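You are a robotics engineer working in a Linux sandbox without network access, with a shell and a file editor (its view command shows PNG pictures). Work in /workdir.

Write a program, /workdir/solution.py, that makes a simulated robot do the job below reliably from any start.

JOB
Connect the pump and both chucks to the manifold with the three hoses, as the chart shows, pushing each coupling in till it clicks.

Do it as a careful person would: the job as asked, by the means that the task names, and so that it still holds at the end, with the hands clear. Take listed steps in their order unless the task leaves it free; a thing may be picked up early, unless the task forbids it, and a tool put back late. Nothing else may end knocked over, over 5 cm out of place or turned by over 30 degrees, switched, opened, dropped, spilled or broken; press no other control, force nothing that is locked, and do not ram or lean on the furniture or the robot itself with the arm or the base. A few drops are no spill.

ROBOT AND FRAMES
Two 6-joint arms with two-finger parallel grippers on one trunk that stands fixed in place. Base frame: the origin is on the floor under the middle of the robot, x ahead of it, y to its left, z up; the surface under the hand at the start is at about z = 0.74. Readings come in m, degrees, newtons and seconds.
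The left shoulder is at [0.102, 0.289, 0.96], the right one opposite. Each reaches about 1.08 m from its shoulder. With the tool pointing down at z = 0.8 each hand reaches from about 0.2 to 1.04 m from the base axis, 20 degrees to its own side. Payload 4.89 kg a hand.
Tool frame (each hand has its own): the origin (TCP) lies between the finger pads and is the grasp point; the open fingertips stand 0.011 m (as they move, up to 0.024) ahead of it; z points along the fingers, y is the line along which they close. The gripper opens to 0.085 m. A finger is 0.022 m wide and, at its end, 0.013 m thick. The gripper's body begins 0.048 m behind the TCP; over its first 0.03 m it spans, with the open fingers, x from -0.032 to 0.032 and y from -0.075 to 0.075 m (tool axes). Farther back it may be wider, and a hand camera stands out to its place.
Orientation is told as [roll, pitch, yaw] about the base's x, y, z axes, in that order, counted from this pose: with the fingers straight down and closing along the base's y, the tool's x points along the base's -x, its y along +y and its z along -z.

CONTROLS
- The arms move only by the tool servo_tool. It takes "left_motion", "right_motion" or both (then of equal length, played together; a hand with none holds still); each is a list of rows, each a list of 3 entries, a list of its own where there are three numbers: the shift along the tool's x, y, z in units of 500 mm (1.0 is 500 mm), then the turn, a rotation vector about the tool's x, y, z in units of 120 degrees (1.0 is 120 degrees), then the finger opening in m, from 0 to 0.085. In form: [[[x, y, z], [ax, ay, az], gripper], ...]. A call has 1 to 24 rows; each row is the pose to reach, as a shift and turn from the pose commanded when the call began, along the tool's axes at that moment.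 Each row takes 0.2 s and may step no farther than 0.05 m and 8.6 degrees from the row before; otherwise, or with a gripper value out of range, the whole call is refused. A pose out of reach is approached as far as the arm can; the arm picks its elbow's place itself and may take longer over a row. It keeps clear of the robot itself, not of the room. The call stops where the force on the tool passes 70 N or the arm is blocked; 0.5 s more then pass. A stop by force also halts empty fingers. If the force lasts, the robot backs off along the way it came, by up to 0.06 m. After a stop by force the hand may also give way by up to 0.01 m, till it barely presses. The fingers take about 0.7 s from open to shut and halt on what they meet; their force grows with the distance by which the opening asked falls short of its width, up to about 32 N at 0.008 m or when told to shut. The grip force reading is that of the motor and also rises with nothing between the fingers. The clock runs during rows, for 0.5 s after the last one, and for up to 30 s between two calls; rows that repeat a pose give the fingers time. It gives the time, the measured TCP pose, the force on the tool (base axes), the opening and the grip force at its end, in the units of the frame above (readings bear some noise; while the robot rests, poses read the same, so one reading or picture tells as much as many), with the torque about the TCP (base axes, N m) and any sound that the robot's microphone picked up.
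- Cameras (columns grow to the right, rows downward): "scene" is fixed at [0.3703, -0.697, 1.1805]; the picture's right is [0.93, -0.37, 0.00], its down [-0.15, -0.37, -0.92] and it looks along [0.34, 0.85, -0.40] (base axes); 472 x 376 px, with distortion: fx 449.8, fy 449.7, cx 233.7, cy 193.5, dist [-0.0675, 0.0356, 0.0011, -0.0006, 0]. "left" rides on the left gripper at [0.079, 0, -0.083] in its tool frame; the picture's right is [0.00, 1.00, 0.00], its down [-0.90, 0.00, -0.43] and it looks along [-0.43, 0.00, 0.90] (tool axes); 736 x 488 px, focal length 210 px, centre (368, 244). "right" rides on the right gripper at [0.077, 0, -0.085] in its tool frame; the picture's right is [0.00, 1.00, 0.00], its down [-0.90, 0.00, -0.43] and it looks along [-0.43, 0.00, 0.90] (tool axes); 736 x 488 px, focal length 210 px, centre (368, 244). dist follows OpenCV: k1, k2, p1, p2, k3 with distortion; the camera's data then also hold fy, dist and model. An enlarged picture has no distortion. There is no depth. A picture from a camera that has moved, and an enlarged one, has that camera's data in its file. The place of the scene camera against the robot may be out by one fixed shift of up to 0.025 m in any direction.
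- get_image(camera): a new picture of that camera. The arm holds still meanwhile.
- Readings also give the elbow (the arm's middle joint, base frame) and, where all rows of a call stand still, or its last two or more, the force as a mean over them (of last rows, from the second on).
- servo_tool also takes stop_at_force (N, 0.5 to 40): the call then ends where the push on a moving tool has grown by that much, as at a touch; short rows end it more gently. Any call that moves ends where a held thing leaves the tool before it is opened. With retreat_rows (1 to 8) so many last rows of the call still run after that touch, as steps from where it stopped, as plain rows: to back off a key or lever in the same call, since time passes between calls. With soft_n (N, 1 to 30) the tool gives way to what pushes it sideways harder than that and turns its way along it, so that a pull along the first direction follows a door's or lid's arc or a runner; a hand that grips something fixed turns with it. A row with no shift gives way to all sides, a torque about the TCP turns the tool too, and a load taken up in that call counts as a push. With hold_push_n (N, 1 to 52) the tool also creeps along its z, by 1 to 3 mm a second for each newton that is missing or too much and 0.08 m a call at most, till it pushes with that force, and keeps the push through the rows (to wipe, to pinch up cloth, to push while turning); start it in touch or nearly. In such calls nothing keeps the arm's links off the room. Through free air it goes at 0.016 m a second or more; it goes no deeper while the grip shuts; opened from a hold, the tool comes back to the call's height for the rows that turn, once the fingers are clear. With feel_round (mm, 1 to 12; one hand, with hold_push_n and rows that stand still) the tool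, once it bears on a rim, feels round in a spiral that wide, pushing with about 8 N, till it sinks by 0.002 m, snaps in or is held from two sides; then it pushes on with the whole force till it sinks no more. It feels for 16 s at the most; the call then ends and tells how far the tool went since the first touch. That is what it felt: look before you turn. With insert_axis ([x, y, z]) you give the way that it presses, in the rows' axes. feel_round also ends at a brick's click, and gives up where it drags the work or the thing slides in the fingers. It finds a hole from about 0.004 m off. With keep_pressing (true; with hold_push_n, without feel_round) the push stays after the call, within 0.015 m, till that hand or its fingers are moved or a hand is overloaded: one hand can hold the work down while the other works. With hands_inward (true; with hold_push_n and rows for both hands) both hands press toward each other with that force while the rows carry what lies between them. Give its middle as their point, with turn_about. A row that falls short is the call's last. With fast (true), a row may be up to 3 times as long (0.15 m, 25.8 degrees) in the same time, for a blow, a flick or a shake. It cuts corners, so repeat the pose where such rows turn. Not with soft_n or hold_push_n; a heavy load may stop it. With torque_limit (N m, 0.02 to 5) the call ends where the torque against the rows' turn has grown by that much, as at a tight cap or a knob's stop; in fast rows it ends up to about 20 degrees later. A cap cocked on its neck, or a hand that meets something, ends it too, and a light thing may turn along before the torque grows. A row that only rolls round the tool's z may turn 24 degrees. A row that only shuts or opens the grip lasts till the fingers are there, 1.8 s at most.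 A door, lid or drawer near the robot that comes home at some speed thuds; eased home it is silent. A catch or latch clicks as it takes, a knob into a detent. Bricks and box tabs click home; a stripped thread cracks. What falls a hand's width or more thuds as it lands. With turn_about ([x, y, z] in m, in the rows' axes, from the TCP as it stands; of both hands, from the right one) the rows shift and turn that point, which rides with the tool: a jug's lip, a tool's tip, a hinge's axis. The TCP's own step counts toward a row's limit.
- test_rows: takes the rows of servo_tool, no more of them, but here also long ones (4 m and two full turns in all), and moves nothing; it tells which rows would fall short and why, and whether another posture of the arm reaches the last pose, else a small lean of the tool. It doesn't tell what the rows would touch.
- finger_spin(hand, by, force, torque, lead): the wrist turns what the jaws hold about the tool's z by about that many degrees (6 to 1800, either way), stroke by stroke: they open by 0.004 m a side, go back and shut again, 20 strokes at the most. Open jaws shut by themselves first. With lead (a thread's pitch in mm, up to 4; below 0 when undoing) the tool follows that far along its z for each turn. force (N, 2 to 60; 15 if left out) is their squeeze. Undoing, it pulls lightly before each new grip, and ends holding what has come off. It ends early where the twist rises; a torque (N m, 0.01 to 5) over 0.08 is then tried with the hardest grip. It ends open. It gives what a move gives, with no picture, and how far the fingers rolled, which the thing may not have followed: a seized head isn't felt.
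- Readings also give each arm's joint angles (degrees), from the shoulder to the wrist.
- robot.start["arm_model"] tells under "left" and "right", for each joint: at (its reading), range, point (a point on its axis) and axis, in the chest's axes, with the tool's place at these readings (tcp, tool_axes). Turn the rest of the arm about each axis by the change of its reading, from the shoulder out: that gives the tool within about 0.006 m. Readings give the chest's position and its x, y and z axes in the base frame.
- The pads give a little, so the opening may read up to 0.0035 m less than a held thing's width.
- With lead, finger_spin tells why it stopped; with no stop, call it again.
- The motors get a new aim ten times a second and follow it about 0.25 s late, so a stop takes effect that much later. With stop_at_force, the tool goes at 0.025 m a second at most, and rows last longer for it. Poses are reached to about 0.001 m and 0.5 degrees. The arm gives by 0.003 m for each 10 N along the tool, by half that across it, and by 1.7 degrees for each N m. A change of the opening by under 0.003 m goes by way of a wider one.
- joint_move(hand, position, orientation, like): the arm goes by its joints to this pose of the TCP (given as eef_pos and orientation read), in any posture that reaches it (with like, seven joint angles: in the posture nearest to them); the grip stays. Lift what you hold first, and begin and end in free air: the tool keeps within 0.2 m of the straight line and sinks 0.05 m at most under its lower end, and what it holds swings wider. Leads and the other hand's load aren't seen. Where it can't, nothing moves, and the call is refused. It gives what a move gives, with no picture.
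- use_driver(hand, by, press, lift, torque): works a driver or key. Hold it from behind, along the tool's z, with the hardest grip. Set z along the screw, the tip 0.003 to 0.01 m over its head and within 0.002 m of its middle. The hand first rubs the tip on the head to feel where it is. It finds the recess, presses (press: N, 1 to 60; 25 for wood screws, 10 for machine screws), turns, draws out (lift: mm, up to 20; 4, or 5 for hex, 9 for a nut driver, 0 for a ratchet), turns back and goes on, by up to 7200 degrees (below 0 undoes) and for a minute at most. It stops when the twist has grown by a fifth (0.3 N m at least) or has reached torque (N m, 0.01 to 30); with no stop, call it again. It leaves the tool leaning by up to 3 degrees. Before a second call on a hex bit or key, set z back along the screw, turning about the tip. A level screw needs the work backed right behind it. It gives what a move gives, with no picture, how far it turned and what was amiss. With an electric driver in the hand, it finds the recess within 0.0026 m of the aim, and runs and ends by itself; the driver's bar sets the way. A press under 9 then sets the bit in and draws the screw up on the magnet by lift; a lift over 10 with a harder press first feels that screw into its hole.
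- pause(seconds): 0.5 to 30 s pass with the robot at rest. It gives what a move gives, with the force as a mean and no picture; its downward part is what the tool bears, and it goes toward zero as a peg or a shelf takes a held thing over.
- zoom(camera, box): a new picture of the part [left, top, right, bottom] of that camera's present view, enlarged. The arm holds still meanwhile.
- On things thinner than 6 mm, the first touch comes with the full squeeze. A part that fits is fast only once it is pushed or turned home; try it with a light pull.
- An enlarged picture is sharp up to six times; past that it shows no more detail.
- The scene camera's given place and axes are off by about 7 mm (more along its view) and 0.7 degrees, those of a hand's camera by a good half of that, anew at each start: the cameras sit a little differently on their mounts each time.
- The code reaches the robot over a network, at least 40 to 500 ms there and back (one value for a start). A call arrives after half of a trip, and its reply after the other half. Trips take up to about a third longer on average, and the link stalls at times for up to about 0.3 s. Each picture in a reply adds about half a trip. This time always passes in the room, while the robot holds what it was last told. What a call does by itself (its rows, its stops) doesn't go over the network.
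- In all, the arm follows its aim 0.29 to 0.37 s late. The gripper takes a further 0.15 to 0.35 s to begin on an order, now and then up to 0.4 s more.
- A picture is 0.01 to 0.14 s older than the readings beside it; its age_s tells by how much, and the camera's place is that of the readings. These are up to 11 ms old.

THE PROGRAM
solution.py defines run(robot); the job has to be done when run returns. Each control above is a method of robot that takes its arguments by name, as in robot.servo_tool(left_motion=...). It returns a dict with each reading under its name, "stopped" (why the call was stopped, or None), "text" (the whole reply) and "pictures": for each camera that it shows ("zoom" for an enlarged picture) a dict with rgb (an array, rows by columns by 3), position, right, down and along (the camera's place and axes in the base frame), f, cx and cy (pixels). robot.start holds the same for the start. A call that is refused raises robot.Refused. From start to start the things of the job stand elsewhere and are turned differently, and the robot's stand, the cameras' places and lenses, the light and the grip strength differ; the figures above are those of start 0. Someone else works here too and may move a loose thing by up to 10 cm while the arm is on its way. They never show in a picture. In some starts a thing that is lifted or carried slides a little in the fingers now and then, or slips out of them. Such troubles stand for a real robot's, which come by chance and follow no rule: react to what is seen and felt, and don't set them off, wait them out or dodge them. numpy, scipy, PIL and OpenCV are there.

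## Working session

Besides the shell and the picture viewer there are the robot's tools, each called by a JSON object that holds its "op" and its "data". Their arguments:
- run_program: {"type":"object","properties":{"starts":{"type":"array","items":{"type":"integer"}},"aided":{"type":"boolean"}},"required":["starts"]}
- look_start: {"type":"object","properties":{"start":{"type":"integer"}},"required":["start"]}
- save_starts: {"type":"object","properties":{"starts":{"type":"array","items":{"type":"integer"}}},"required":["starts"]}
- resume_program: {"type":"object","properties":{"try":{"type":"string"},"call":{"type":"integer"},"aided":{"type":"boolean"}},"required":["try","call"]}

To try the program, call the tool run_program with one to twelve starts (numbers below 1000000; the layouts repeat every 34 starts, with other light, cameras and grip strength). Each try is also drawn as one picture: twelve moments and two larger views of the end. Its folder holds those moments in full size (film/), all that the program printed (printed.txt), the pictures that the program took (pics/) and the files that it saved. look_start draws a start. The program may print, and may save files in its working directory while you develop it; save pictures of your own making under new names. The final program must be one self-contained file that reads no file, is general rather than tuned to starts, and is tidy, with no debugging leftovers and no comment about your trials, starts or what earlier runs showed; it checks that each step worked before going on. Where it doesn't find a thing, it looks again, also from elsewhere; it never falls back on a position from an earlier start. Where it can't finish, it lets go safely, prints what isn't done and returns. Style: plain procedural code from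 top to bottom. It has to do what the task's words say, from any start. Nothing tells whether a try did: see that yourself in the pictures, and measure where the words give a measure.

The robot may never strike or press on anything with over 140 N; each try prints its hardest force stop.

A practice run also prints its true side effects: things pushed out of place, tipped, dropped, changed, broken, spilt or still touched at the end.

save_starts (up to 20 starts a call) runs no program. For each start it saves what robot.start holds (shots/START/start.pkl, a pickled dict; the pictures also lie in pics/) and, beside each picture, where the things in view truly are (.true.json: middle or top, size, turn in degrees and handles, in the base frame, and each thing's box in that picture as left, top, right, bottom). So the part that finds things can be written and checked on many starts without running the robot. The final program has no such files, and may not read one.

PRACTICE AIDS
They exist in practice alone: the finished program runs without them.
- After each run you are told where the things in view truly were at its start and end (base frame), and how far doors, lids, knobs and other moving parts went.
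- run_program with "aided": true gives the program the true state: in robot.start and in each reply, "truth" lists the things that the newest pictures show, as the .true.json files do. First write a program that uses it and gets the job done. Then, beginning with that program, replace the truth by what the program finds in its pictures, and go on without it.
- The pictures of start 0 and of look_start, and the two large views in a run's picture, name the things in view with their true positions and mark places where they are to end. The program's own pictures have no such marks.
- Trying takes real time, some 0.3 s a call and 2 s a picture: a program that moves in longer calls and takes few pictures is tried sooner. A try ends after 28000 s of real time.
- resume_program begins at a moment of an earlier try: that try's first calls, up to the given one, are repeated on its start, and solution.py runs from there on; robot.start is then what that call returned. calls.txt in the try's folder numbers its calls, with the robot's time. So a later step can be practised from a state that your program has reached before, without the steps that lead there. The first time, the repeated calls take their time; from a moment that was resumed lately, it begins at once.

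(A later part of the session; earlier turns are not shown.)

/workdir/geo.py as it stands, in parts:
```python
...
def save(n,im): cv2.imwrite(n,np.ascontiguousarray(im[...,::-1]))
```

View /workdir/start0/pics/000_scene.png

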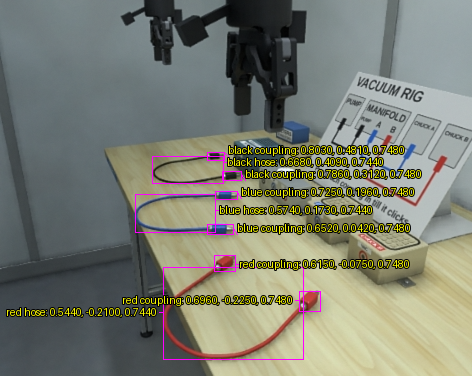

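{"op": "run_program", "data": {"starts": [20,21,22,23,24,25,26,27,28,29,30,31], "aided": false}}

```text
start 20: the program ran to its end; ended at 275 s after 183 calls; force stops 0; side effects: none; picture: runs/021_start20/film.png
truly, at the start (base frame, m): black hose middle [0.641, 0.343, 0.744]; black coupling middle [0.776, 0.415, 0.748], turned -96.0 degrees; black coupling middle [0.758, 0.246, 0.748], turned -96.0 degrees; blue hose middle [0.625, 0.056, 0.744]; blue coupling middle [0.732, 0.165, 0.748], turned -78.0 degrees; blue coupling middle [0.766, -0.001, 0.748], turned -78.0 degrees; red hose middle [0.644, -0.199, 0.744]; red coupling middle [0.699, -0.057, 0.748], turned -55.0 degrees; red coupling middle [0.797, -0.196, 0.748], turned -55.0 degrees
truly, at the end (base frame, m): black hose middle [0.721, 0.313, 0.756]; black coupling middle [0.848, 0.384, 0.772], turned -90.0 degrees; black coupling middle [0.848, 0.239, 0.772], turned -90.0 degrees; blue hose middle [0.724, 0.09, 0.755]; blue coupling middle [0.848, 0.184, 0.772], turned -90.0 degrees; blue coupling middle [0.848, -0.006, 0.772], turned -90.0 degrees; red hose middle [0.736, -0.01, 0.76]; red coupling middle [0.848, 0.129, 0.772], turned -90.0 degrees; red coupling middle [0.848, -0.15, 0.772], turned -90.0 degrees
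All three hoses are connected.

start 21: the program ran to its end; ended at 305 s after 191 calls; force stops 0; side effects: none; picture: runs/021_start21/film.png
truly, at the start (base frame, m): black hose middle [0.679, 0.283, 0.744]; black coupling middle [0.803, 0.372, 0.748], turned -88.0 degrees; black coupling middle [0.809, 0.203, 0.748], turned -88.0 degrees; blue hose middle [0.614, 0.105, 0.744]; blue coupling middle [0.758, 0.157, 0.748], turned -104.0 degrees; blue coupling middle [0.716, -0.008, 0.748], turned -104.0 degrees; red hose middle [0.601, -0.214, 0.744]; red coupling middle [0.727, -0.128, 0.748], turned -90.0 degrees; red coupling middle [0.728, -0.298, 0.748], turned -90.0 degrees
truly, at the end (base frame, m): black hose middle [0.721, 0.242, 0.756]; black coupling middle [0.848, 0.314, 0.772], turned -90.0 degrees; black coupling middle [0.848, 0.169, 0.772], turned -90.0 degrees; blue hose middle [0.723, 0.018, 0.755]; blue coupling middle [0.847, 0.114, 0.772], turned -90.0 degrees; blue coupling middle [0.848, -0.076, 0.772], turned -90.0 degrees; red hose middle [0.735, -0.081, 0.76]; red coupling middle [0.848, 0.059, 0.772], turned -89.0 degrees; red coupling middle [0.848, -0.221, 0.772], turned -91.0 degrees
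All three hoses are connected.

start 22: the program ran to its end; ended at 274 s after 186 calls; force stops 0; side effects: none; picture: runs/021_start22/film.png
truly, at the start (base frame, m): black hose middle [0.641, 0.288, 0.744]; black coupling middle [0.737, 0.407, 0.748], turned -73.0 degrees; black coupling middle [0.788, 0.245, 0.748], turned -73.0 degrees; blue hose middle [0.646, 0.066, 0.744]; blue coupling middle [0.776, 0.145, 0.748], turned -93.0 degrees; blue coupling middle [0.769, -0.025, 0.748], turned -93.0 degrees; red hose middle [0.632, -0.238, 0.744]; red coupling middle [0.778, -0.193, 0.748], turned -107.0 degrees; red coupling middle [0.729, -0.356, 0.748], turned -107.0 degrees
truly, at the end (base frame, m): black hose middle [0.721, 0.24, 0.756]; black coupling middle [0.848, 0.314, 0.772], turned -90.0 degrees; black coupling middle [0.848, 0.169, 0.772], turned -90.0 degrees; blue hose middle [0.724, 0.019, 0.756]; blue coupling middle [0.848, 0.114, 0.772], turned -90.0 degrees; blue coupling middle [0.848, -0.076, 0.772], turned -90.0 degrees; red hose middle [0.736, -0.081, 0.76]; red coupling middle [0.848, 0.059, 0.772], turned -89.0 degrees; red coupling middle [0.848, -0.221, 0.772], turned -90.0 degrees
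All three hoses are connected.

start 23: the program ran to its end; ended at 283 s after 172 calls; force stops 0; side effects: none; picture: runs/021_start23/film.png
truly, at the start (base frame, m): black hose middle [0.706, 0.373, 0.744]; black coupling middle [0.839, 0.449, 0.748], turned -94.0 degrees; black coupling middle [0.826, 0.279, 0.748], turned -94.0 degrees; blue hose middle [0.651, 0.124, 0.744]; blue coupling middle [0.721, 0.259, 0.748], turned -61.0 degrees; blue coupling middle [0.803, 0.11, 0.748], turned -61.0 degrees; red hose middle [0.554, -0.226, 0.743]; red coupling middle [0.692, -0.161, 0.748], turned -99.0 degrees; red coupling middle [0.666, -0.329, 0.748], turned -99.0 degrees
truly, at the end (base frame, m): black hose middle [0.721, 0.24, 0.756]; black coupling middle [0.848, 0.314, 0.772], turned -90.0 degrees; black coupling middle [0.848, 0.169, 0.772], turned -90.0 degrees; blue hose middle [0.724, 0.018, 0.755]; blue coupling middle [0.848, 0.114, 0.772], turned -90.0 degrees; blue coupling middle [0.848, -0.076, 0.772], turned -90.0 degrees; red hose middle [0.735, -0.081, 0.76]; red coupling middle [0.848, 0.059, 0.772], turned -89.0 degrees; red coupling middle [0.848, -0.221, 0.772], turned -90.0 degrees
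All three hoses are connected.

start 24: the program ran to its end; ended at 262 s after 173 calls; force stops 0; side effects: none; picture: runs/021_start24/film.png
truly, at the start (base frame, m): black hose middle [0.602, 0.256, 0.744]; black coupling middle [0.747, 0.306, 0.748], turned -105.0 degrees; black coupling middle [0.703, 0.141, 0.748], turned -105.0 degrees; blue hose middle [0.638, -0.047, 0.744]; blue coupling middle [0.742, 0.064, 0.748], turned -77.0 degrees; blue coupling middle [0.78, -0.101, 0.748], turned -77.0 degrees; red hose middle [0.58, -0.337, 0.744]; red coupling middle [0.678, -0.219, 0.748], turned -73.0 degrees; red coupling middle [0.726, -0.382, 0.748], turned -73.0 degrees
truly, at the end (base frame, m): black hose middle [0.721, 0.171, 0.756]; black coupling middle [0.848, 0.243, 0.772], turned -90.0 degrees; black coupling middle [0.848, 0.098, 0.772], turned -90.0 degrees; blue hose middle [0.724, -0.052, 0.755]; blue coupling middle [0.848, 0.043, 0.772], turned -90.0 degrees; blue coupling middle [0.848, -0.147, 0.772], turned -90.0 degrees; red hose middle [0.735, -0.151, 0.76]; red coupling middle [0.848, -0.012, 0.772], turned -90.0 degrees; red coupling middle [0.848, -0.292, 0.772], turned -91.0 degrees
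All three hoses are connected.

start 25: the program ran to its end; ended at 279 s after 177 calls; force stops 0; side effects: none; picture: runs/021_start25/film.png
truly, at the start (base frame, m): black hose middle [0.535, 0.352, 0.744]; black coupling middle [0.676, 0.411, 0.748], turned -101.0 degrees; black coupling middle [0.643, 0.244, 0.748], turned -101.0 degrees; blue hose middle [0.589, 0.173, 0.744]; blue coupling middle [0.749, 0.178, 0.748], turned -126.0 degrees; blue coupling middle [0.649, 0.04, 0.748], turned -126.0 degrees; red hose middle [0.57, -0.174, 0.744]; red coupling middle [0.722, -0.153, 0.748], turned -116.0 degrees; red coupling middle [0.647, -0.306, 0.748], turned -116.0 degrees
truly, at the end (base frame, m): black hose middle [0.686, 0.278, 0.756]; black coupling middle [0.813, 0.349, 0.772], turned -90.0 degrees; black coupling middle [0.813, 0.204, 0.772], turned -90.0 degrees; blue hose middle [0.688, 0.043, 0.756]; blue coupling middle [0.813, 0.149, 0.772], turned -90.0 degrees; blue coupling middle [0.813, -0.041, 0.772], turned -90.0 degrees; red hose middle [0.7, -0.046, 0.76]; red coupling middle [0.813, 0.094, 0.772], turned -89.0 degrees; red coupling middle [0.812, -0.186, 0.772], turned -91.0 degrees
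All three hoses are connected.

start 26: the program ran to its end; ended at 373 s after 201 calls; force stops 0; side effects: none; picture: runs/021_start26/film.png
truly, at the start (base frame, m): black hose middle [0.552, 0.316, 0.746]; black coupling middle [0.674, 0.407, 0.748], turned -87.0 degrees; black coupling middle [0.684, 0.238, 0.749], turned -87.0 degrees; blue hose middle [0.621, 0.236, 0.744]; blue coupling middle [0.77, 0.267, 0.748], turned -112.0 degrees; blue coupling middle [0.707, 0.109, 0.748], turned -112.0 degrees; red hose middle [0.603, -0.279, 0.744]; red coupling middle [0.647, -0.133, 0.748], turned -51.0 degrees; red coupling middle [0.755, -0.264, 0.748], turned -51.0 degrees
truly, at the end (base frame, m): black hose middle [0.685, 0.277, 0.756]; black coupling middle [0.812, 0.349, 0.772], turned -90.0 degrees; black coupling middle [0.812, 0.204, 0.772], turned -90.0 degrees; blue hose middle [0.688, 0.053, 0.755]; blue coupling middle [0.812, 0.149, 0.772], turned -89.0 degrees; blue coupling middle [0.813, -0.041, 0.772], turned -90.0 degrees; red hose middle [0.7, -0.045, 0.76]; red coupling middle [0.813, 0.094, 0.772], turned -90.0 degrees; red coupling middle [0.813, -0.186, 0.772], turned -90.0 degrees
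All three hoses are connected.

start 27: the program ran to its end; ended at 318 s after 200 calls; force stops 0; side effects: none; picture: runs/021_start27/film.png
truly, at the start (base frame, m): black hose middle [0.629, 0.342, 0.746]; black coupling middle [0.776, 0.379, 0.748], turned -110.0 degrees; black coupling middle [0.721, 0.217, 0.749], turned -111.0 degrees; blue hose middle [0.691, 0.252, 0.744]; blue coupling middle [0.831, 0.313, 0.748], turned -100.0 degrees; blue coupling middle [0.8, 0.146, 0.748], turned -100.0 degrees; red hose middle [0.592, -0.142, 0.743]; red coupling middle [0.743, -0.12, 0.748], turned -116.0 degrees; red coupling middle [0.669, -0.274, 0.748], turned -116.0 degrees
truly, at the end (base frame, m): black hose middle [0.756, 0.278, 0.756]; black coupling middle [0.883, 0.349, 0.772], turned -90.0 degrees; black coupling middle [0.883, 0.204, 0.772], turned -90.0 degrees; blue hose middle [0.759, 0.059, 0.755]; blue coupling middle [0.883, 0.149, 0.772], turned -91.0 degrees; blue coupling middle [0.883, -0.041, 0.772], turned -91.0 degrees; red hose middle [0.771, -0.046, 0.76]; red coupling middle [0.883, 0.094, 0.772], turned -89.0 degrees; red coupling middle [0.883, -0.186, 0.772], turned -91.0 degrees
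All three hoses are connected.

start 28: the program ran to its end; ended at 291 s after 188 calls; force stops 0; side effects: none; picture: runs/021_start28/film.png
truly, at the start (base frame, m): black hose middle [0.649, 0.312, 0.744]; black coupling middle [0.8, 0.334, 0.748], turned -116.0 degrees; black coupling middle [0.727, 0.181, 0.748], turned -116.0 degrees; blue hose middle [0.645, -0.043, 0.744]; blue coupling middle [0.692, 0.102, 0.748], turned -52.0 degrees; blue coupling middle [0.797, -0.032, 0.748], turned -52.0 degrees; red hose middle [0.642, -0.219, 0.744]; red coupling middle [0.788, -0.175, 0.748], turned -107.0 degrees; red coupling middle [0.739, -0.338, 0.748], turned -107.0 degrees
truly, at the end (base frame, m): black hose middle [0.721, 0.242, 0.756]; black coupling middle [0.848, 0.314, 0.772], turned -90.0 degrees; black coupling middle [0.848, 0.169, 0.772], turned -90.0 degrees; blue hose middle [0.724, 0.019, 0.755]; blue coupling middle [0.848, 0.114, 0.772], turned -90.0 degrees; blue coupling middle [0.848, -0.076, 0.772], turned -90.0 degrees; red hose middle [0.736, -0.081, 0.759]; red coupling middle [0.848, 0.059, 0.772], turned -90.0 degrees; red coupling middle [0.848, -0.221, 0.772], turned -91.0 degrees
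All three hoses are connected.

start 29: the program ran to its end; ended at 263 s after 183 calls; force stops 0; side effects: none; picture: runs/021_start29/film.png
truly, at the start (base frame, m): black hose middle [0.539, 0.186, 0.745]; black coupling middle [0.67, 0.26, 0.748], turned -94.0 degrees; black coupling middle [0.662, 0.091, 0.749], turned -96.0 degrees; blue hose middle [0.614, 0.051, 0.744]; blue coupling middle [0.717, 0.164, 0.748], turned -76.0 degrees; blue coupling middle [0.757, -0.001, 0.748], turned -76.0 degrees; red hose middle [0.635, -0.365, 0.744]; red coupling middle [0.766, -0.286, 0.748], turned -93.0 degrees; red coupling middle [0.758, -0.455, 0.748], turned -92.0 degrees
truly, at the end (base frame, m): black hose middle [0.694, 0.102, 0.761]; black coupling middle [0.813, 0.207, 0.772], turned -89.0 degrees; black coupling middle [0.812, 0.062, 0.772], turned -88.0 degrees; blue hose middle [0.691, -0.073, 0.756]; blue coupling middle [0.813, 0.008, 0.772], turned -90.0 degrees; blue coupling middle [0.813, -0.182, 0.772], turned -90.0 degrees; red hose middle [0.7, -0.187, 0.759]; red coupling middle [0.813, -0.048, 0.772], turned -89.0 degrees; red coupling middle [0.813, -0.327, 0.772], turned -90.0 degrees
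All three hoses are connected.

start 30: the program ran to its end; ended at 363 s after 198 calls; force stops 0; side effects: none; picture: runs/021_start30/film.png
truly, at the start (base frame, m): black hose middle [0.612, 0.239, 0.744]; black coupling middle [0.698, 0.365, 0.748], turned -68.0 degrees; black coupling middle [0.762, 0.207, 0.748], turned -68.0 degrees; blue hose middle [0.605, 0.03, 0.744]; blue coupling middle [0.692, 0.155, 0.748], turned -69.0 degrees; blue coupling middle [0.754, -0.003, 0.748], turned -69.0 degrees; red hose middle [0.605, -0.207, 0.744]; red coupling middle [0.748, -0.155, 0.748], turned -104.0 degrees; red coupling middle [0.708, -0.32, 0.748], turned -104.0 degrees
truly, at the end (base frame, m): black hose middle [0.721, 0.242, 0.756]; black coupling middle [0.848, 0.314, 0.772], turned -90.0 degrees; black coupling middle [0.848, 0.169, 0.772], turned -90.0 degrees; blue hose middle [0.724, 0.016, 0.755]; blue coupling middle [0.848, 0.114, 0.772], turned -90.0 degrees; blue coupling middle [0.848, -0.076, 0.772], turned -90.0 degrees; red hose middle [0.736, -0.081, 0.76]; red coupling middle [0.848, 0.059, 0.772], turned -89.0 degrees; red coupling middle [0.848, -0.221, 0.772], turned -90.0 degrees
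All three hoses are connected.

start 31: the program ran to its end; ended at 324 s after 193 calls; force stops 0; side effects: none; picture: runs/021_start31/film.png
truly, at the start (base frame, m): black hose middle [0.689, 0.388, 0.744]; black coupling middle [0.839, 0.415, 0.748], turned -114.0 degrees; black coupling middle [0.771, 0.259, 0.748], turned -114.0 degrees; blue hose middle [0.603, 0.061, 0.744]; blue coupling middle [0.72, 0.159, 0.748], turned -84.0 degrees; blue coupling middle [0.739, -0.01, 0.748], turned -84.0 degrees; red hose middle [0.565, -0.282, 0.743]; red coupling middle [0.644, -0.151, 0.748], turned -65.0 degrees; red coupling middle [0.716, -0.305, 0.748], turned -65.0 degrees
truly, at the end (base frame, m): black hose middle [0.721, 0.241, 0.756]; black coupling middle [0.848, 0.314, 0.772], turned -90.0 degrees; black coupling middle [0.848, 0.169, 0.772], turned -90.0 degrees; blue hose middle [0.724, 0.019, 0.755]; blue coupling middle [0.848, 0.114, 0.772], turned -90.0 degrees; blue coupling middle [0.848, -0.076, 0.772], turned -90.0 degrees; red hose middle [0.736, -0.081, 0.76]; red coupling middle [0.848, 0.059, 0.772], turned -89.0 degrees; red coupling middle [0.848, -0.221, 0.772], turned -90.0 degrees
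All three hoses are connected.
```

{"op": "run_program", "data": {"starts": [32,33], "aided": false}}

```text
start 32: the program ran to its end; ended at 284 s after 178 calls; force stops 0; side effects: none; picture: runs/022_start32/film.png
truly, at the start (base frame, m): black hose middle [0.574, 0.372, 0.744]; black coupling middle [0.726, 0.388, 0.748], turned -118.0 degrees; black coupling middle [0.646, 0.238, 0.748], turned -118.0 degrees; blue hose middle [0.622, 0.099, 0.744]; blue coupling middle [0.76, 0.166, 0.748], turned -98.0 degrees; blue coupling middle [0.736, -0.003, 0.748], turned -98.0 degrees; red hose middle [0.533, -0.154, 0.744]; red coupling middle [0.665, -0.078, 0.748], turned -94.0 degrees; red coupling middle [0.653, -0.247, 0.748], turned -94.0 degrees
truly, at the end (base frame, m): black hose middle [0.686, 0.278, 0.756]; black coupling middle [0.813, 0.349, 0.772], turned -90.0 degrees; black coupling middle [0.813, 0.204, 0.772], turned -90.0 degrees; blue hose middle [0.689, 0.055, 0.756]; blue coupling middle [0.813, 0.149, 0.772], turned -90.0 degrees; blue coupling middle [0.812, -0.041, 0.772], turned -90.0 degrees; red hose middle [0.7, -0.045, 0.759]; red coupling middle [0.812, 0.094, 0.772], turned -90.0 degrees; red coupling middle [0.812, -0.186, 0.772], turned -90.0 degrees
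All three hoses are connected.

start 33: the program ran to its end; ended at 301 s after 187 calls; force stops 0; side effects: none; picture: runs/022_start33/film.png
truly, at the start (base frame, m): black hose middle [0.601, 0.221, 0.744]; black coupling middle [0.666, 0.357, 0.748], turned -59.0 degrees; black coupling middle [0.755, 0.212, 0.748], turned -60.0 degrees; blue hose middle [0.582, 0.053, 0.744]; blue coupling middle [0.723, 0.119, 0.748], turned -96.0 degrees; blue coupling middle [0.694, -0.049, 0.748], turned -99.0 degrees; red hose middle [0.577, -0.277, 0.744]; red coupling middle [0.72, -0.224, 0.748], turned -103.0 degrees; red coupling middle [0.681, -0.389, 0.748], turned -103.0 degrees
truly, at the end (base frame, m): black hose middle [0.686, 0.205, 0.757]; black coupling middle [0.813, 0.278, 0.772], turned -90.0 degrees; black coupling middle [0.813, 0.133, 0.772], turned -90.0 degrees; blue hose middle [0.689, -0.016, 0.755]; blue coupling middle [0.813, 0.078, 0.772], turned -90.0 degrees; blue coupling middle [0.813, -0.112, 0.772], turned -90.0 degrees; red hose middle [0.7, -0.116, 0.759]; red coupling middle [0.812, 0.023, 0.772], turned -90.0 degrees; red coupling middle [0.812, -0.256, 0.772], turned -91.0 degrees
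All three hoses are connected.
```

View /workdir/runs/021_start29/film.png

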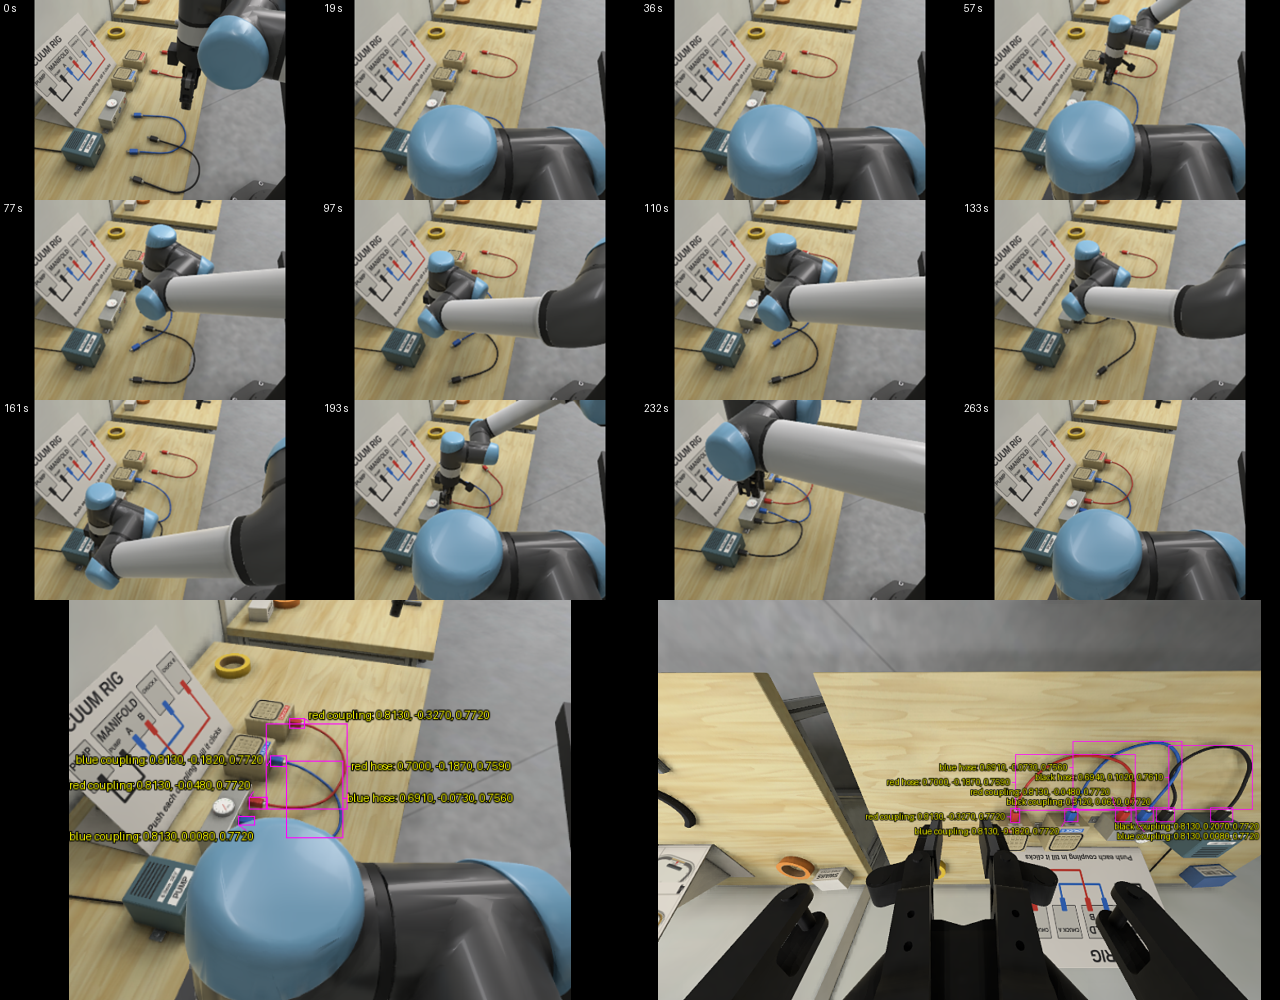

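```bash
cd /workdir && ls runs/021_start29 runs/021_start29/film; head -c 2500 runs/021_start29/calls.txt; echo; cat runs/021_start29/printed.txt; ls runs/021_start29/pics | tail -20
```

```text
runs/021_start29:
calls.txt
film
film.png
pics
printed.txt
solution.py

runs/021_start29/film:
00_0s.png
01_19s.png
02_36s.png
03_57s.png
04_77s.png
05_97s.png
06_110s.png
07_133s.png
08_161s.png
09_193s.png
10_232s.png
11_263s.png
1 2.5 s servo_tool
2 4.4 s servo_tool
3 4.4 s zoom
4 7.2 s servo_tool
5 7.2 s zoom
6 10.1 s servo_tool
7 10.1 s zoom
8 12.7 s servo_tool
9 12.8 s zoom
10 15.3 s servo_tool
11 15.4 s zoom
12 18.9 s servo_tool
13 21.6 s servo_tool
14 21.6 s zoom
15 24.1 s servo_tool
16 24.1 s zoom
17 26.9 s servo_tool
18 27.0 s zoom
19 29.6 s servo_tool
20 29.6 s zoom
21 32.1 s servo_tool
22 32.2 s zoom
23 35.5 s servo_tool
24 40.0 s servo_tool
25 40.1 s zoom
26 40.3 s zoom
27 45.4 s servo_tool
28 46.5 s servo_tool
29 46.6 s zoom
30 47.9 s servo_tool
31 50.4 s servo_tool
32 51.3 s servo_tool
33 53.1 s servo_tool
34 56.0 s servo_tool
35 57.3 s servo_tool
36 57.4 s zoom
37 59.1 s servo_tool
38 59.9 s servo_tool
39 60.8 s servo_tool
40 64.0 s servo_tool
41 65.5 s servo_tool
42 67.4 s servo_tool
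43 68.9 s servo_tool
44 70.2 s servo_tool
45 72.7 s servo_tool
46 72.7 s zoom
47 72.9 s zoom
48 76.9 s servo_tool
49 78.0 s servo_tool
50 79.0 s servo_tool
51 79.1 s zoom
52 80.4 s servo_tool
53 81.2 s servo_tool
54 83.5 s servo_tool
55 85.2 s servo_tool
56 87.1 s servo_tool
57 88.3 s servo_tool
58 88.4 s zoom
59 90.1 s servo_tool
60 91.0 s servo_tool
61 91.8 s servo_tool
62 92.7 s servo_tool
63 93.6 s servo_tool
64 97.1 s servo_tool
65 98.6 s servo_tool
66 100.6 s servo_tool
67 102.3 s servo_tool
68 103.3 s servo_tool
69 105.4 s servo_tool
70 105.5 s zoom
71 105.7 s zoom
72 110.1 s servo_tool
73 111.2 s servo_tool
74 111.3 s zoom
75 112.6 s servo_tool
76 113.5 s servo_tool
77 115.8 s servo_tool
78 117.6 s servo_tool
79 120.5 s servo_tool
80 121.8 s servo_tool
81 121.8 s zoom
82 123.5 s servo_tool
83 124.3 s servo_tool
84 125.2 s servo_tool
85 126.0 s servo_tool
86 129.4 s servo_tool
87 130.8 s servo_tool
88 132.9 s servo_tool
89 134.5 s servo_tool
90 135.6 s servo_tool
91 137.7 s servo_tool
92 137.8 s zoom
93 137.9 s zoom
94 141.8 s servo_tool
95 142.8 s servo_tool
96 142.9 s zoom
97 144.2 s servo_tool
98 146.5 s servo_tool
99 147.3 s servo_tool
100 149.2 s servo_tool
101 152.1 s servo_tool
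102 153.4 s servo_tool
103 153.4 s zoom
104 155.2 s servo_tool
105 156.0 s servo_tool
106 159.4 s servo_tool
107 160.9 s servo_tool
108 162.9 s servo_tool
109 164.6 s servo_tool
110 165.8 s servo_tool
111 167.8 s servo_tool
112 167.9 s zoom
113 168.1 s zoom
114 171.3 s servo_tool
115 172.4 s servo_tool
116 173.5 s servo_tool
117 173.6 s zoom
118 174.9 s servo_tool
119 175.7 s servo_tool
120 178.0 s servo_tool
121 178.9 s servo_tool
122 180.6 s servo_tool
123 184.0 s servo_tool
124 185.3 s servo_tool

All three hoses are connected.
167_zoom.json
167_zoom.png
173_zoom.json
173_zoom.png
185_zoom.json
185_zoom.png
186_zoom.json
186_zoom.png
189_zoom.json
189_zoom.png
193_zoom.json
193_zoom.png
197_zoom.json
197_zoom.png
203_zoom.json
203_zoom.png
207_zoom.json
207_zoom.png
212_zoom.json
212_zoom.png
```

```bash
cd /workdir && cat > fin1.py <<'E'
import glob,os,re,json,numpy as np
from PIL import Image, ImageDraw
dirs=sorted(glob.glob('runs/021_start*')+glob.glob('runs/022_start*'),key=lambda d:int(d.split('start')[1]))
rows=[]
for d in dirs:
    calls=[l.split() for l in open(d+'/calls.txt')]
    kinds=[c[3] for c in calls]; t=[float(c[1]) for c in calls]
    scans=[i for i in range(1,len(kinds)) if kinds[i]=='zoom' and kinds[i-1]=='zoom']
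    segs=[]
    for a,b in zip(scans,scans[1:]+[len(kinds)]):
        seg=kinds[a+1:b-1]
        segs.append('%d-%ds:%dc/%dz'%(t[a],t[min(b,len(t)-1)],len(seg),seg.count('zoom')))
    print(d[-2:],len(scans),' '.join(segs))
    pics=sorted(glob.glob(d+'/pics/*_zoom.png'))[-6:]
    row=[]
    for p in pics:
        im=Image.open(p).convert('RGB'); w,h=im.size
        row.append(im.crop((w//2-h*0.4,h*0.1,w//2+h*0.4,h*0.9)).resize((190,190)))
    rows.append((d[-2:],row))
for k in range(2):
    part=rows[7*k:7*k+7]
    S=Image.new('RGB',(190*6,190*len(part)))
    for j,(n,row) in enumerate(part):
        for i,im in enumerate(row): S.paste(im,(190*i,190*j))
        ImageDraw.Draw(S).text((3,190*j+3),n,fill=(255,0,255))
    S.save('v/final_ports_%d.png'%k)
E
python3 fin1.py; cmp solution.py runs/022_start33/solution.py && echo same
```

```text
20 7 42-77s:21c/2z 77-112s:21c/2z 112-146s:21c/2z 146-178s:18c/2z 178-210s:18c/2z 210-240s:19c/2z 240-275s:25c/6z
21 7 46-84s:22c/2z 84-122s:21c/2z 122-159s:20c/2z 159-196s:21c/2z 196-233s:22c/2z 233-268s:20c/2z 268-304s:25c/6z
22 7 42-75s:19c/2z 75-108s:21c/2z 108-142s:21c/2z 142-176s:21c/2z 176-209s:20c/2z 209-240s:19c/2z 240-274s:25c/6z
23 7 45-78s:17c/2z 78-116s:20c/2z 116-148s:17c/2z 148-181s:18c/2z 181-217s:18c/2z 217-249s:17c/2z 249-283s:25c/6z
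24 7 42-72s:17c/2z 72-104s:18c/2z 104-135s:18c/2z 135-165s:17c/2z 165-199s:21c/2z 199-230s:18c/2z 230-261s:25c/6z
25 7 43-78s:18c/2z 78-112s:20c/2z 112-143s:17c/2z 143-175s:18c/2z 175-213s:20c/2z 213-246s:19c/2z 246-279s:25c/6z
26 8 51-91s:20c/2z 91-134s:22c/2z 134-180s:20c/2z 180-207s:12c/1z 207-246s:18c/2z 246-290s:20c/2z 290-331s:22c/2z 331-373s:25c/6z
27 8 45-80s:20c/2z 80-114s:18c/2z 114-149s:18c/2z 149-185s:22c/2z 185-219s:20c/2z 219-246s:14c/1z 246-282s:21c/2z 282-318s:25c/6z
28 8 43-75s:18c/2z 75-107s:17c/2z 107-125s:10c/1z 125-158s:18c/2z 158-190s:20c/2z 190-224s:20c/2z 224-255s:18c/2z 255-290s:25c/6z
29 7 40-72s:19c/2z 72-105s:22c/2z 105-137s:20c/2z 137-168s:18c/2z 168-202s:22c/2z 202-232s:18c/2z 232-263s:25c/6z
30 8 51-89s:17c/2z 89-130s:21c/2z 130-170s:19c/2z 170-214s:22c/2z 214-256s:21c/2z 256-284s:13c/1z 284-322s:18c/2z 322-362s:25c/6z
31 8 46-73s:13c/1z 73-108s:18c/2z 108-143s:19c/2z 143-177s:18c/2z 177-212s:19c/2z 212-251s:20c/2z 251-285s:19c/2z 285-323s:25c/6z
32 7 44-81s:20c/2z 81-117s:20c/2z 117-150s:18c/2z 150-184s:18c/2z 184-215s:18c/2z 215-249s:19c/2z 249-284s:25c/6z
33 8 43-67s:12c/1z 67-100s:18c/2z 100-133s:18c/2z 133-168s:20c/2z 168-199s:17c/2z 199-233s:19c/2z 233-265s:17c/2z 265-300s:25c/6z
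same
```

View /workdir/v/final_ports_0.png

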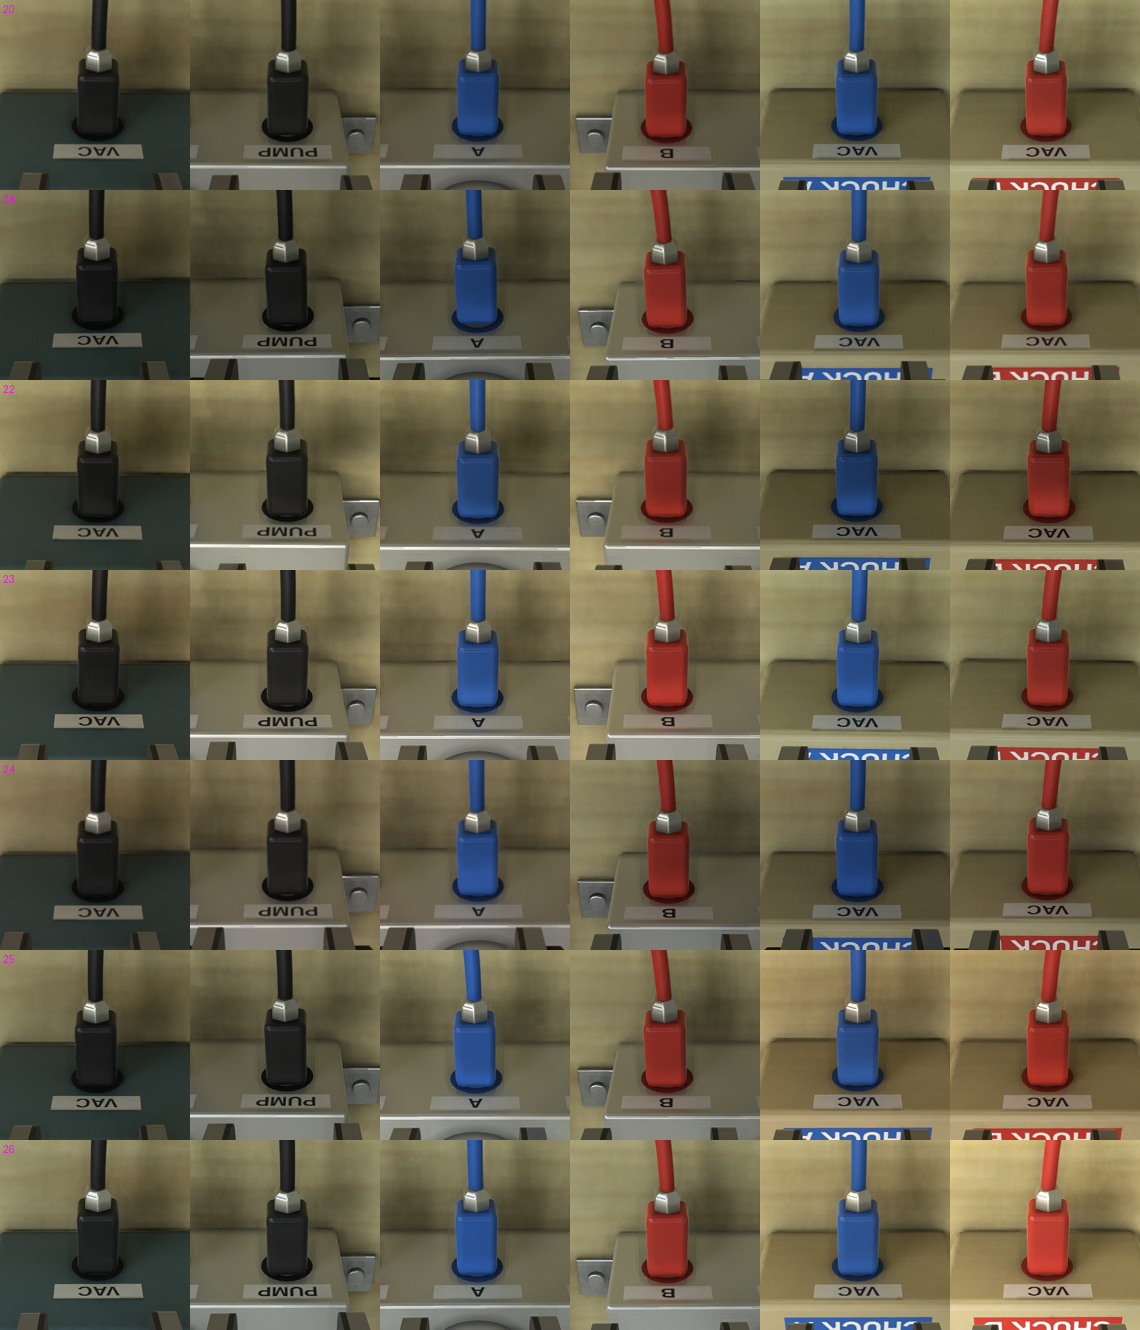

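View /workdir/v/final_ports_1.png

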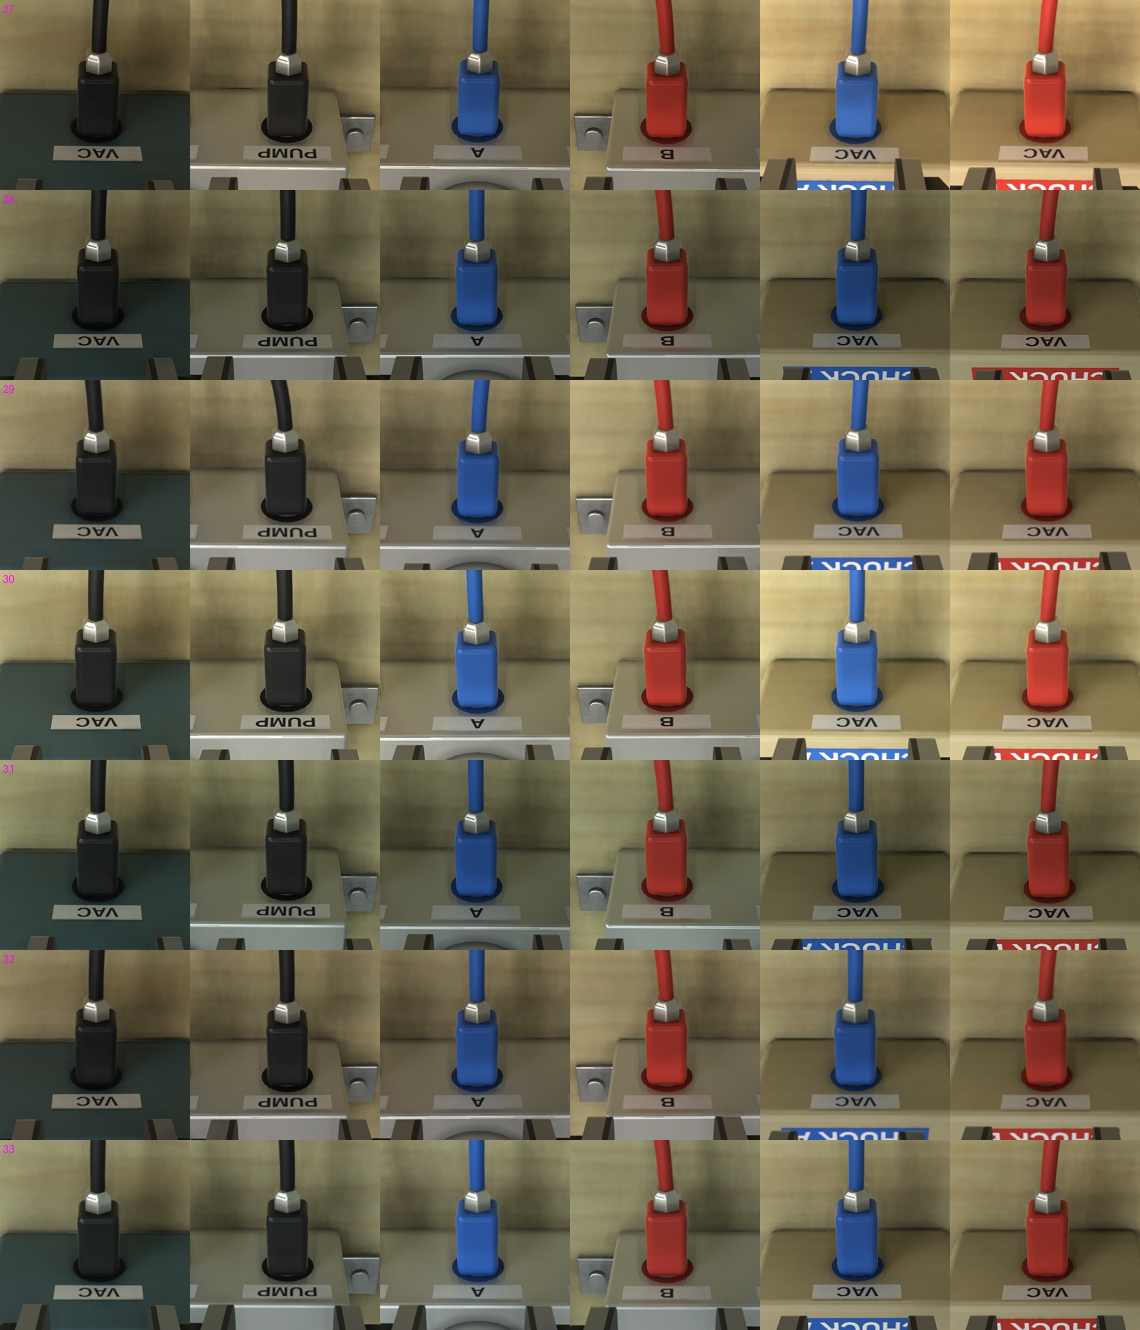

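```bash
cd /workdir && cat > fin2.py <<'E'
import glob,os,re,json,numpy as np
from PIL import Image, ImageDraw
dirs=sorted(glob.glob('runs/021_start*')+glob.glob('runs/022_start*'),key=lambda d:int(d.split('start')[1]))
rows=[]
for d in dirs:
    calls=[l.split() for l in open(d+'/calls.txt')]
    kinds=[c[3] for c in calls]; t=[float(c[1]) for c in calls]
    zi=[i for i,k in enumerate(kinds) if k=='zoom']
    pics=sorted(glob.glob(d+'/pics/*_zoom.png'))
    assert len(pics)==len(zi),(len(pics),len(zi))
    P=dict(zip(zi,pics))
    scans=[i for i in range(1,len(kinds)) if kinds[i]=='zoom' and kinds[i-1]=='zoom']
    for a,b in zip(scans,scans[1:]):
        seg=kinds[a+1:b-1]
        if seg.count('zoom')==1:
            z=[i for i in range(a+1,b-1) if kinds[i]=='zoom'][0]
            print(d[-2:],' '.join('%s%.1f'%(kinds[i][0],t[i]-t[i-1]) for i in range(a+1,b+1)))
            rows.append((d[-2:],[P[a-1],P[a],P[z],P[b-1],P[b]]))
S=Image.new('RGB',(360*5,240*len(rows)))
for j,(n,row) in enumerate(rows):
    for i,p in enumerate(row): S.paste(Image.open(p).convert('RGB').resize((360,240)),(360*i,240*j))
    ImageDraw.Draw(S).text((3,240*j+3),n,fill=(255,0,255))
S.save('v/final_extra.png')
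E
python3 fin2.py
```

```text
26 s4.5 s1.4 z0.4 s1.7 s1.8 s1.4 s2.8 s2.2 s3.2 s2.0 s1.7 s3.0 z0.4 z0.6
27 s3.9 s1.2 z0.1 s1.6 s1.5 s1.2 s0.9 s2.6 s1.0 s1.7 s4.3 s1.8 s1.3 s3.0 z0.1 z0.3
28 s4.2 s1.2 z0.1 s1.4 s2.3 s1.8 s1.9 s2.0 s0.9 s2.8 z0.1 z0.1
30 s4.1 s1.4 z0.4 s1.8 s1.7 s1.5 s1.2 s2.9 s2.2 s3.1 s2.2 s1.7 s3.2 z0.3 z0.6
31 s5.5 s1.3 z0.2 s1.6 s1.6 s1.3 s1.0 s2.7 s1.9 s2.7 s1.9 s1.4 s2.9 z0.2 z0.4
33 s5.4 s1.2 z0.2 s1.4 s1.5 s1.2 s2.5 s2.0 s2.6 s2.0 s1.5 s2.7 z0.2 z0.3
```

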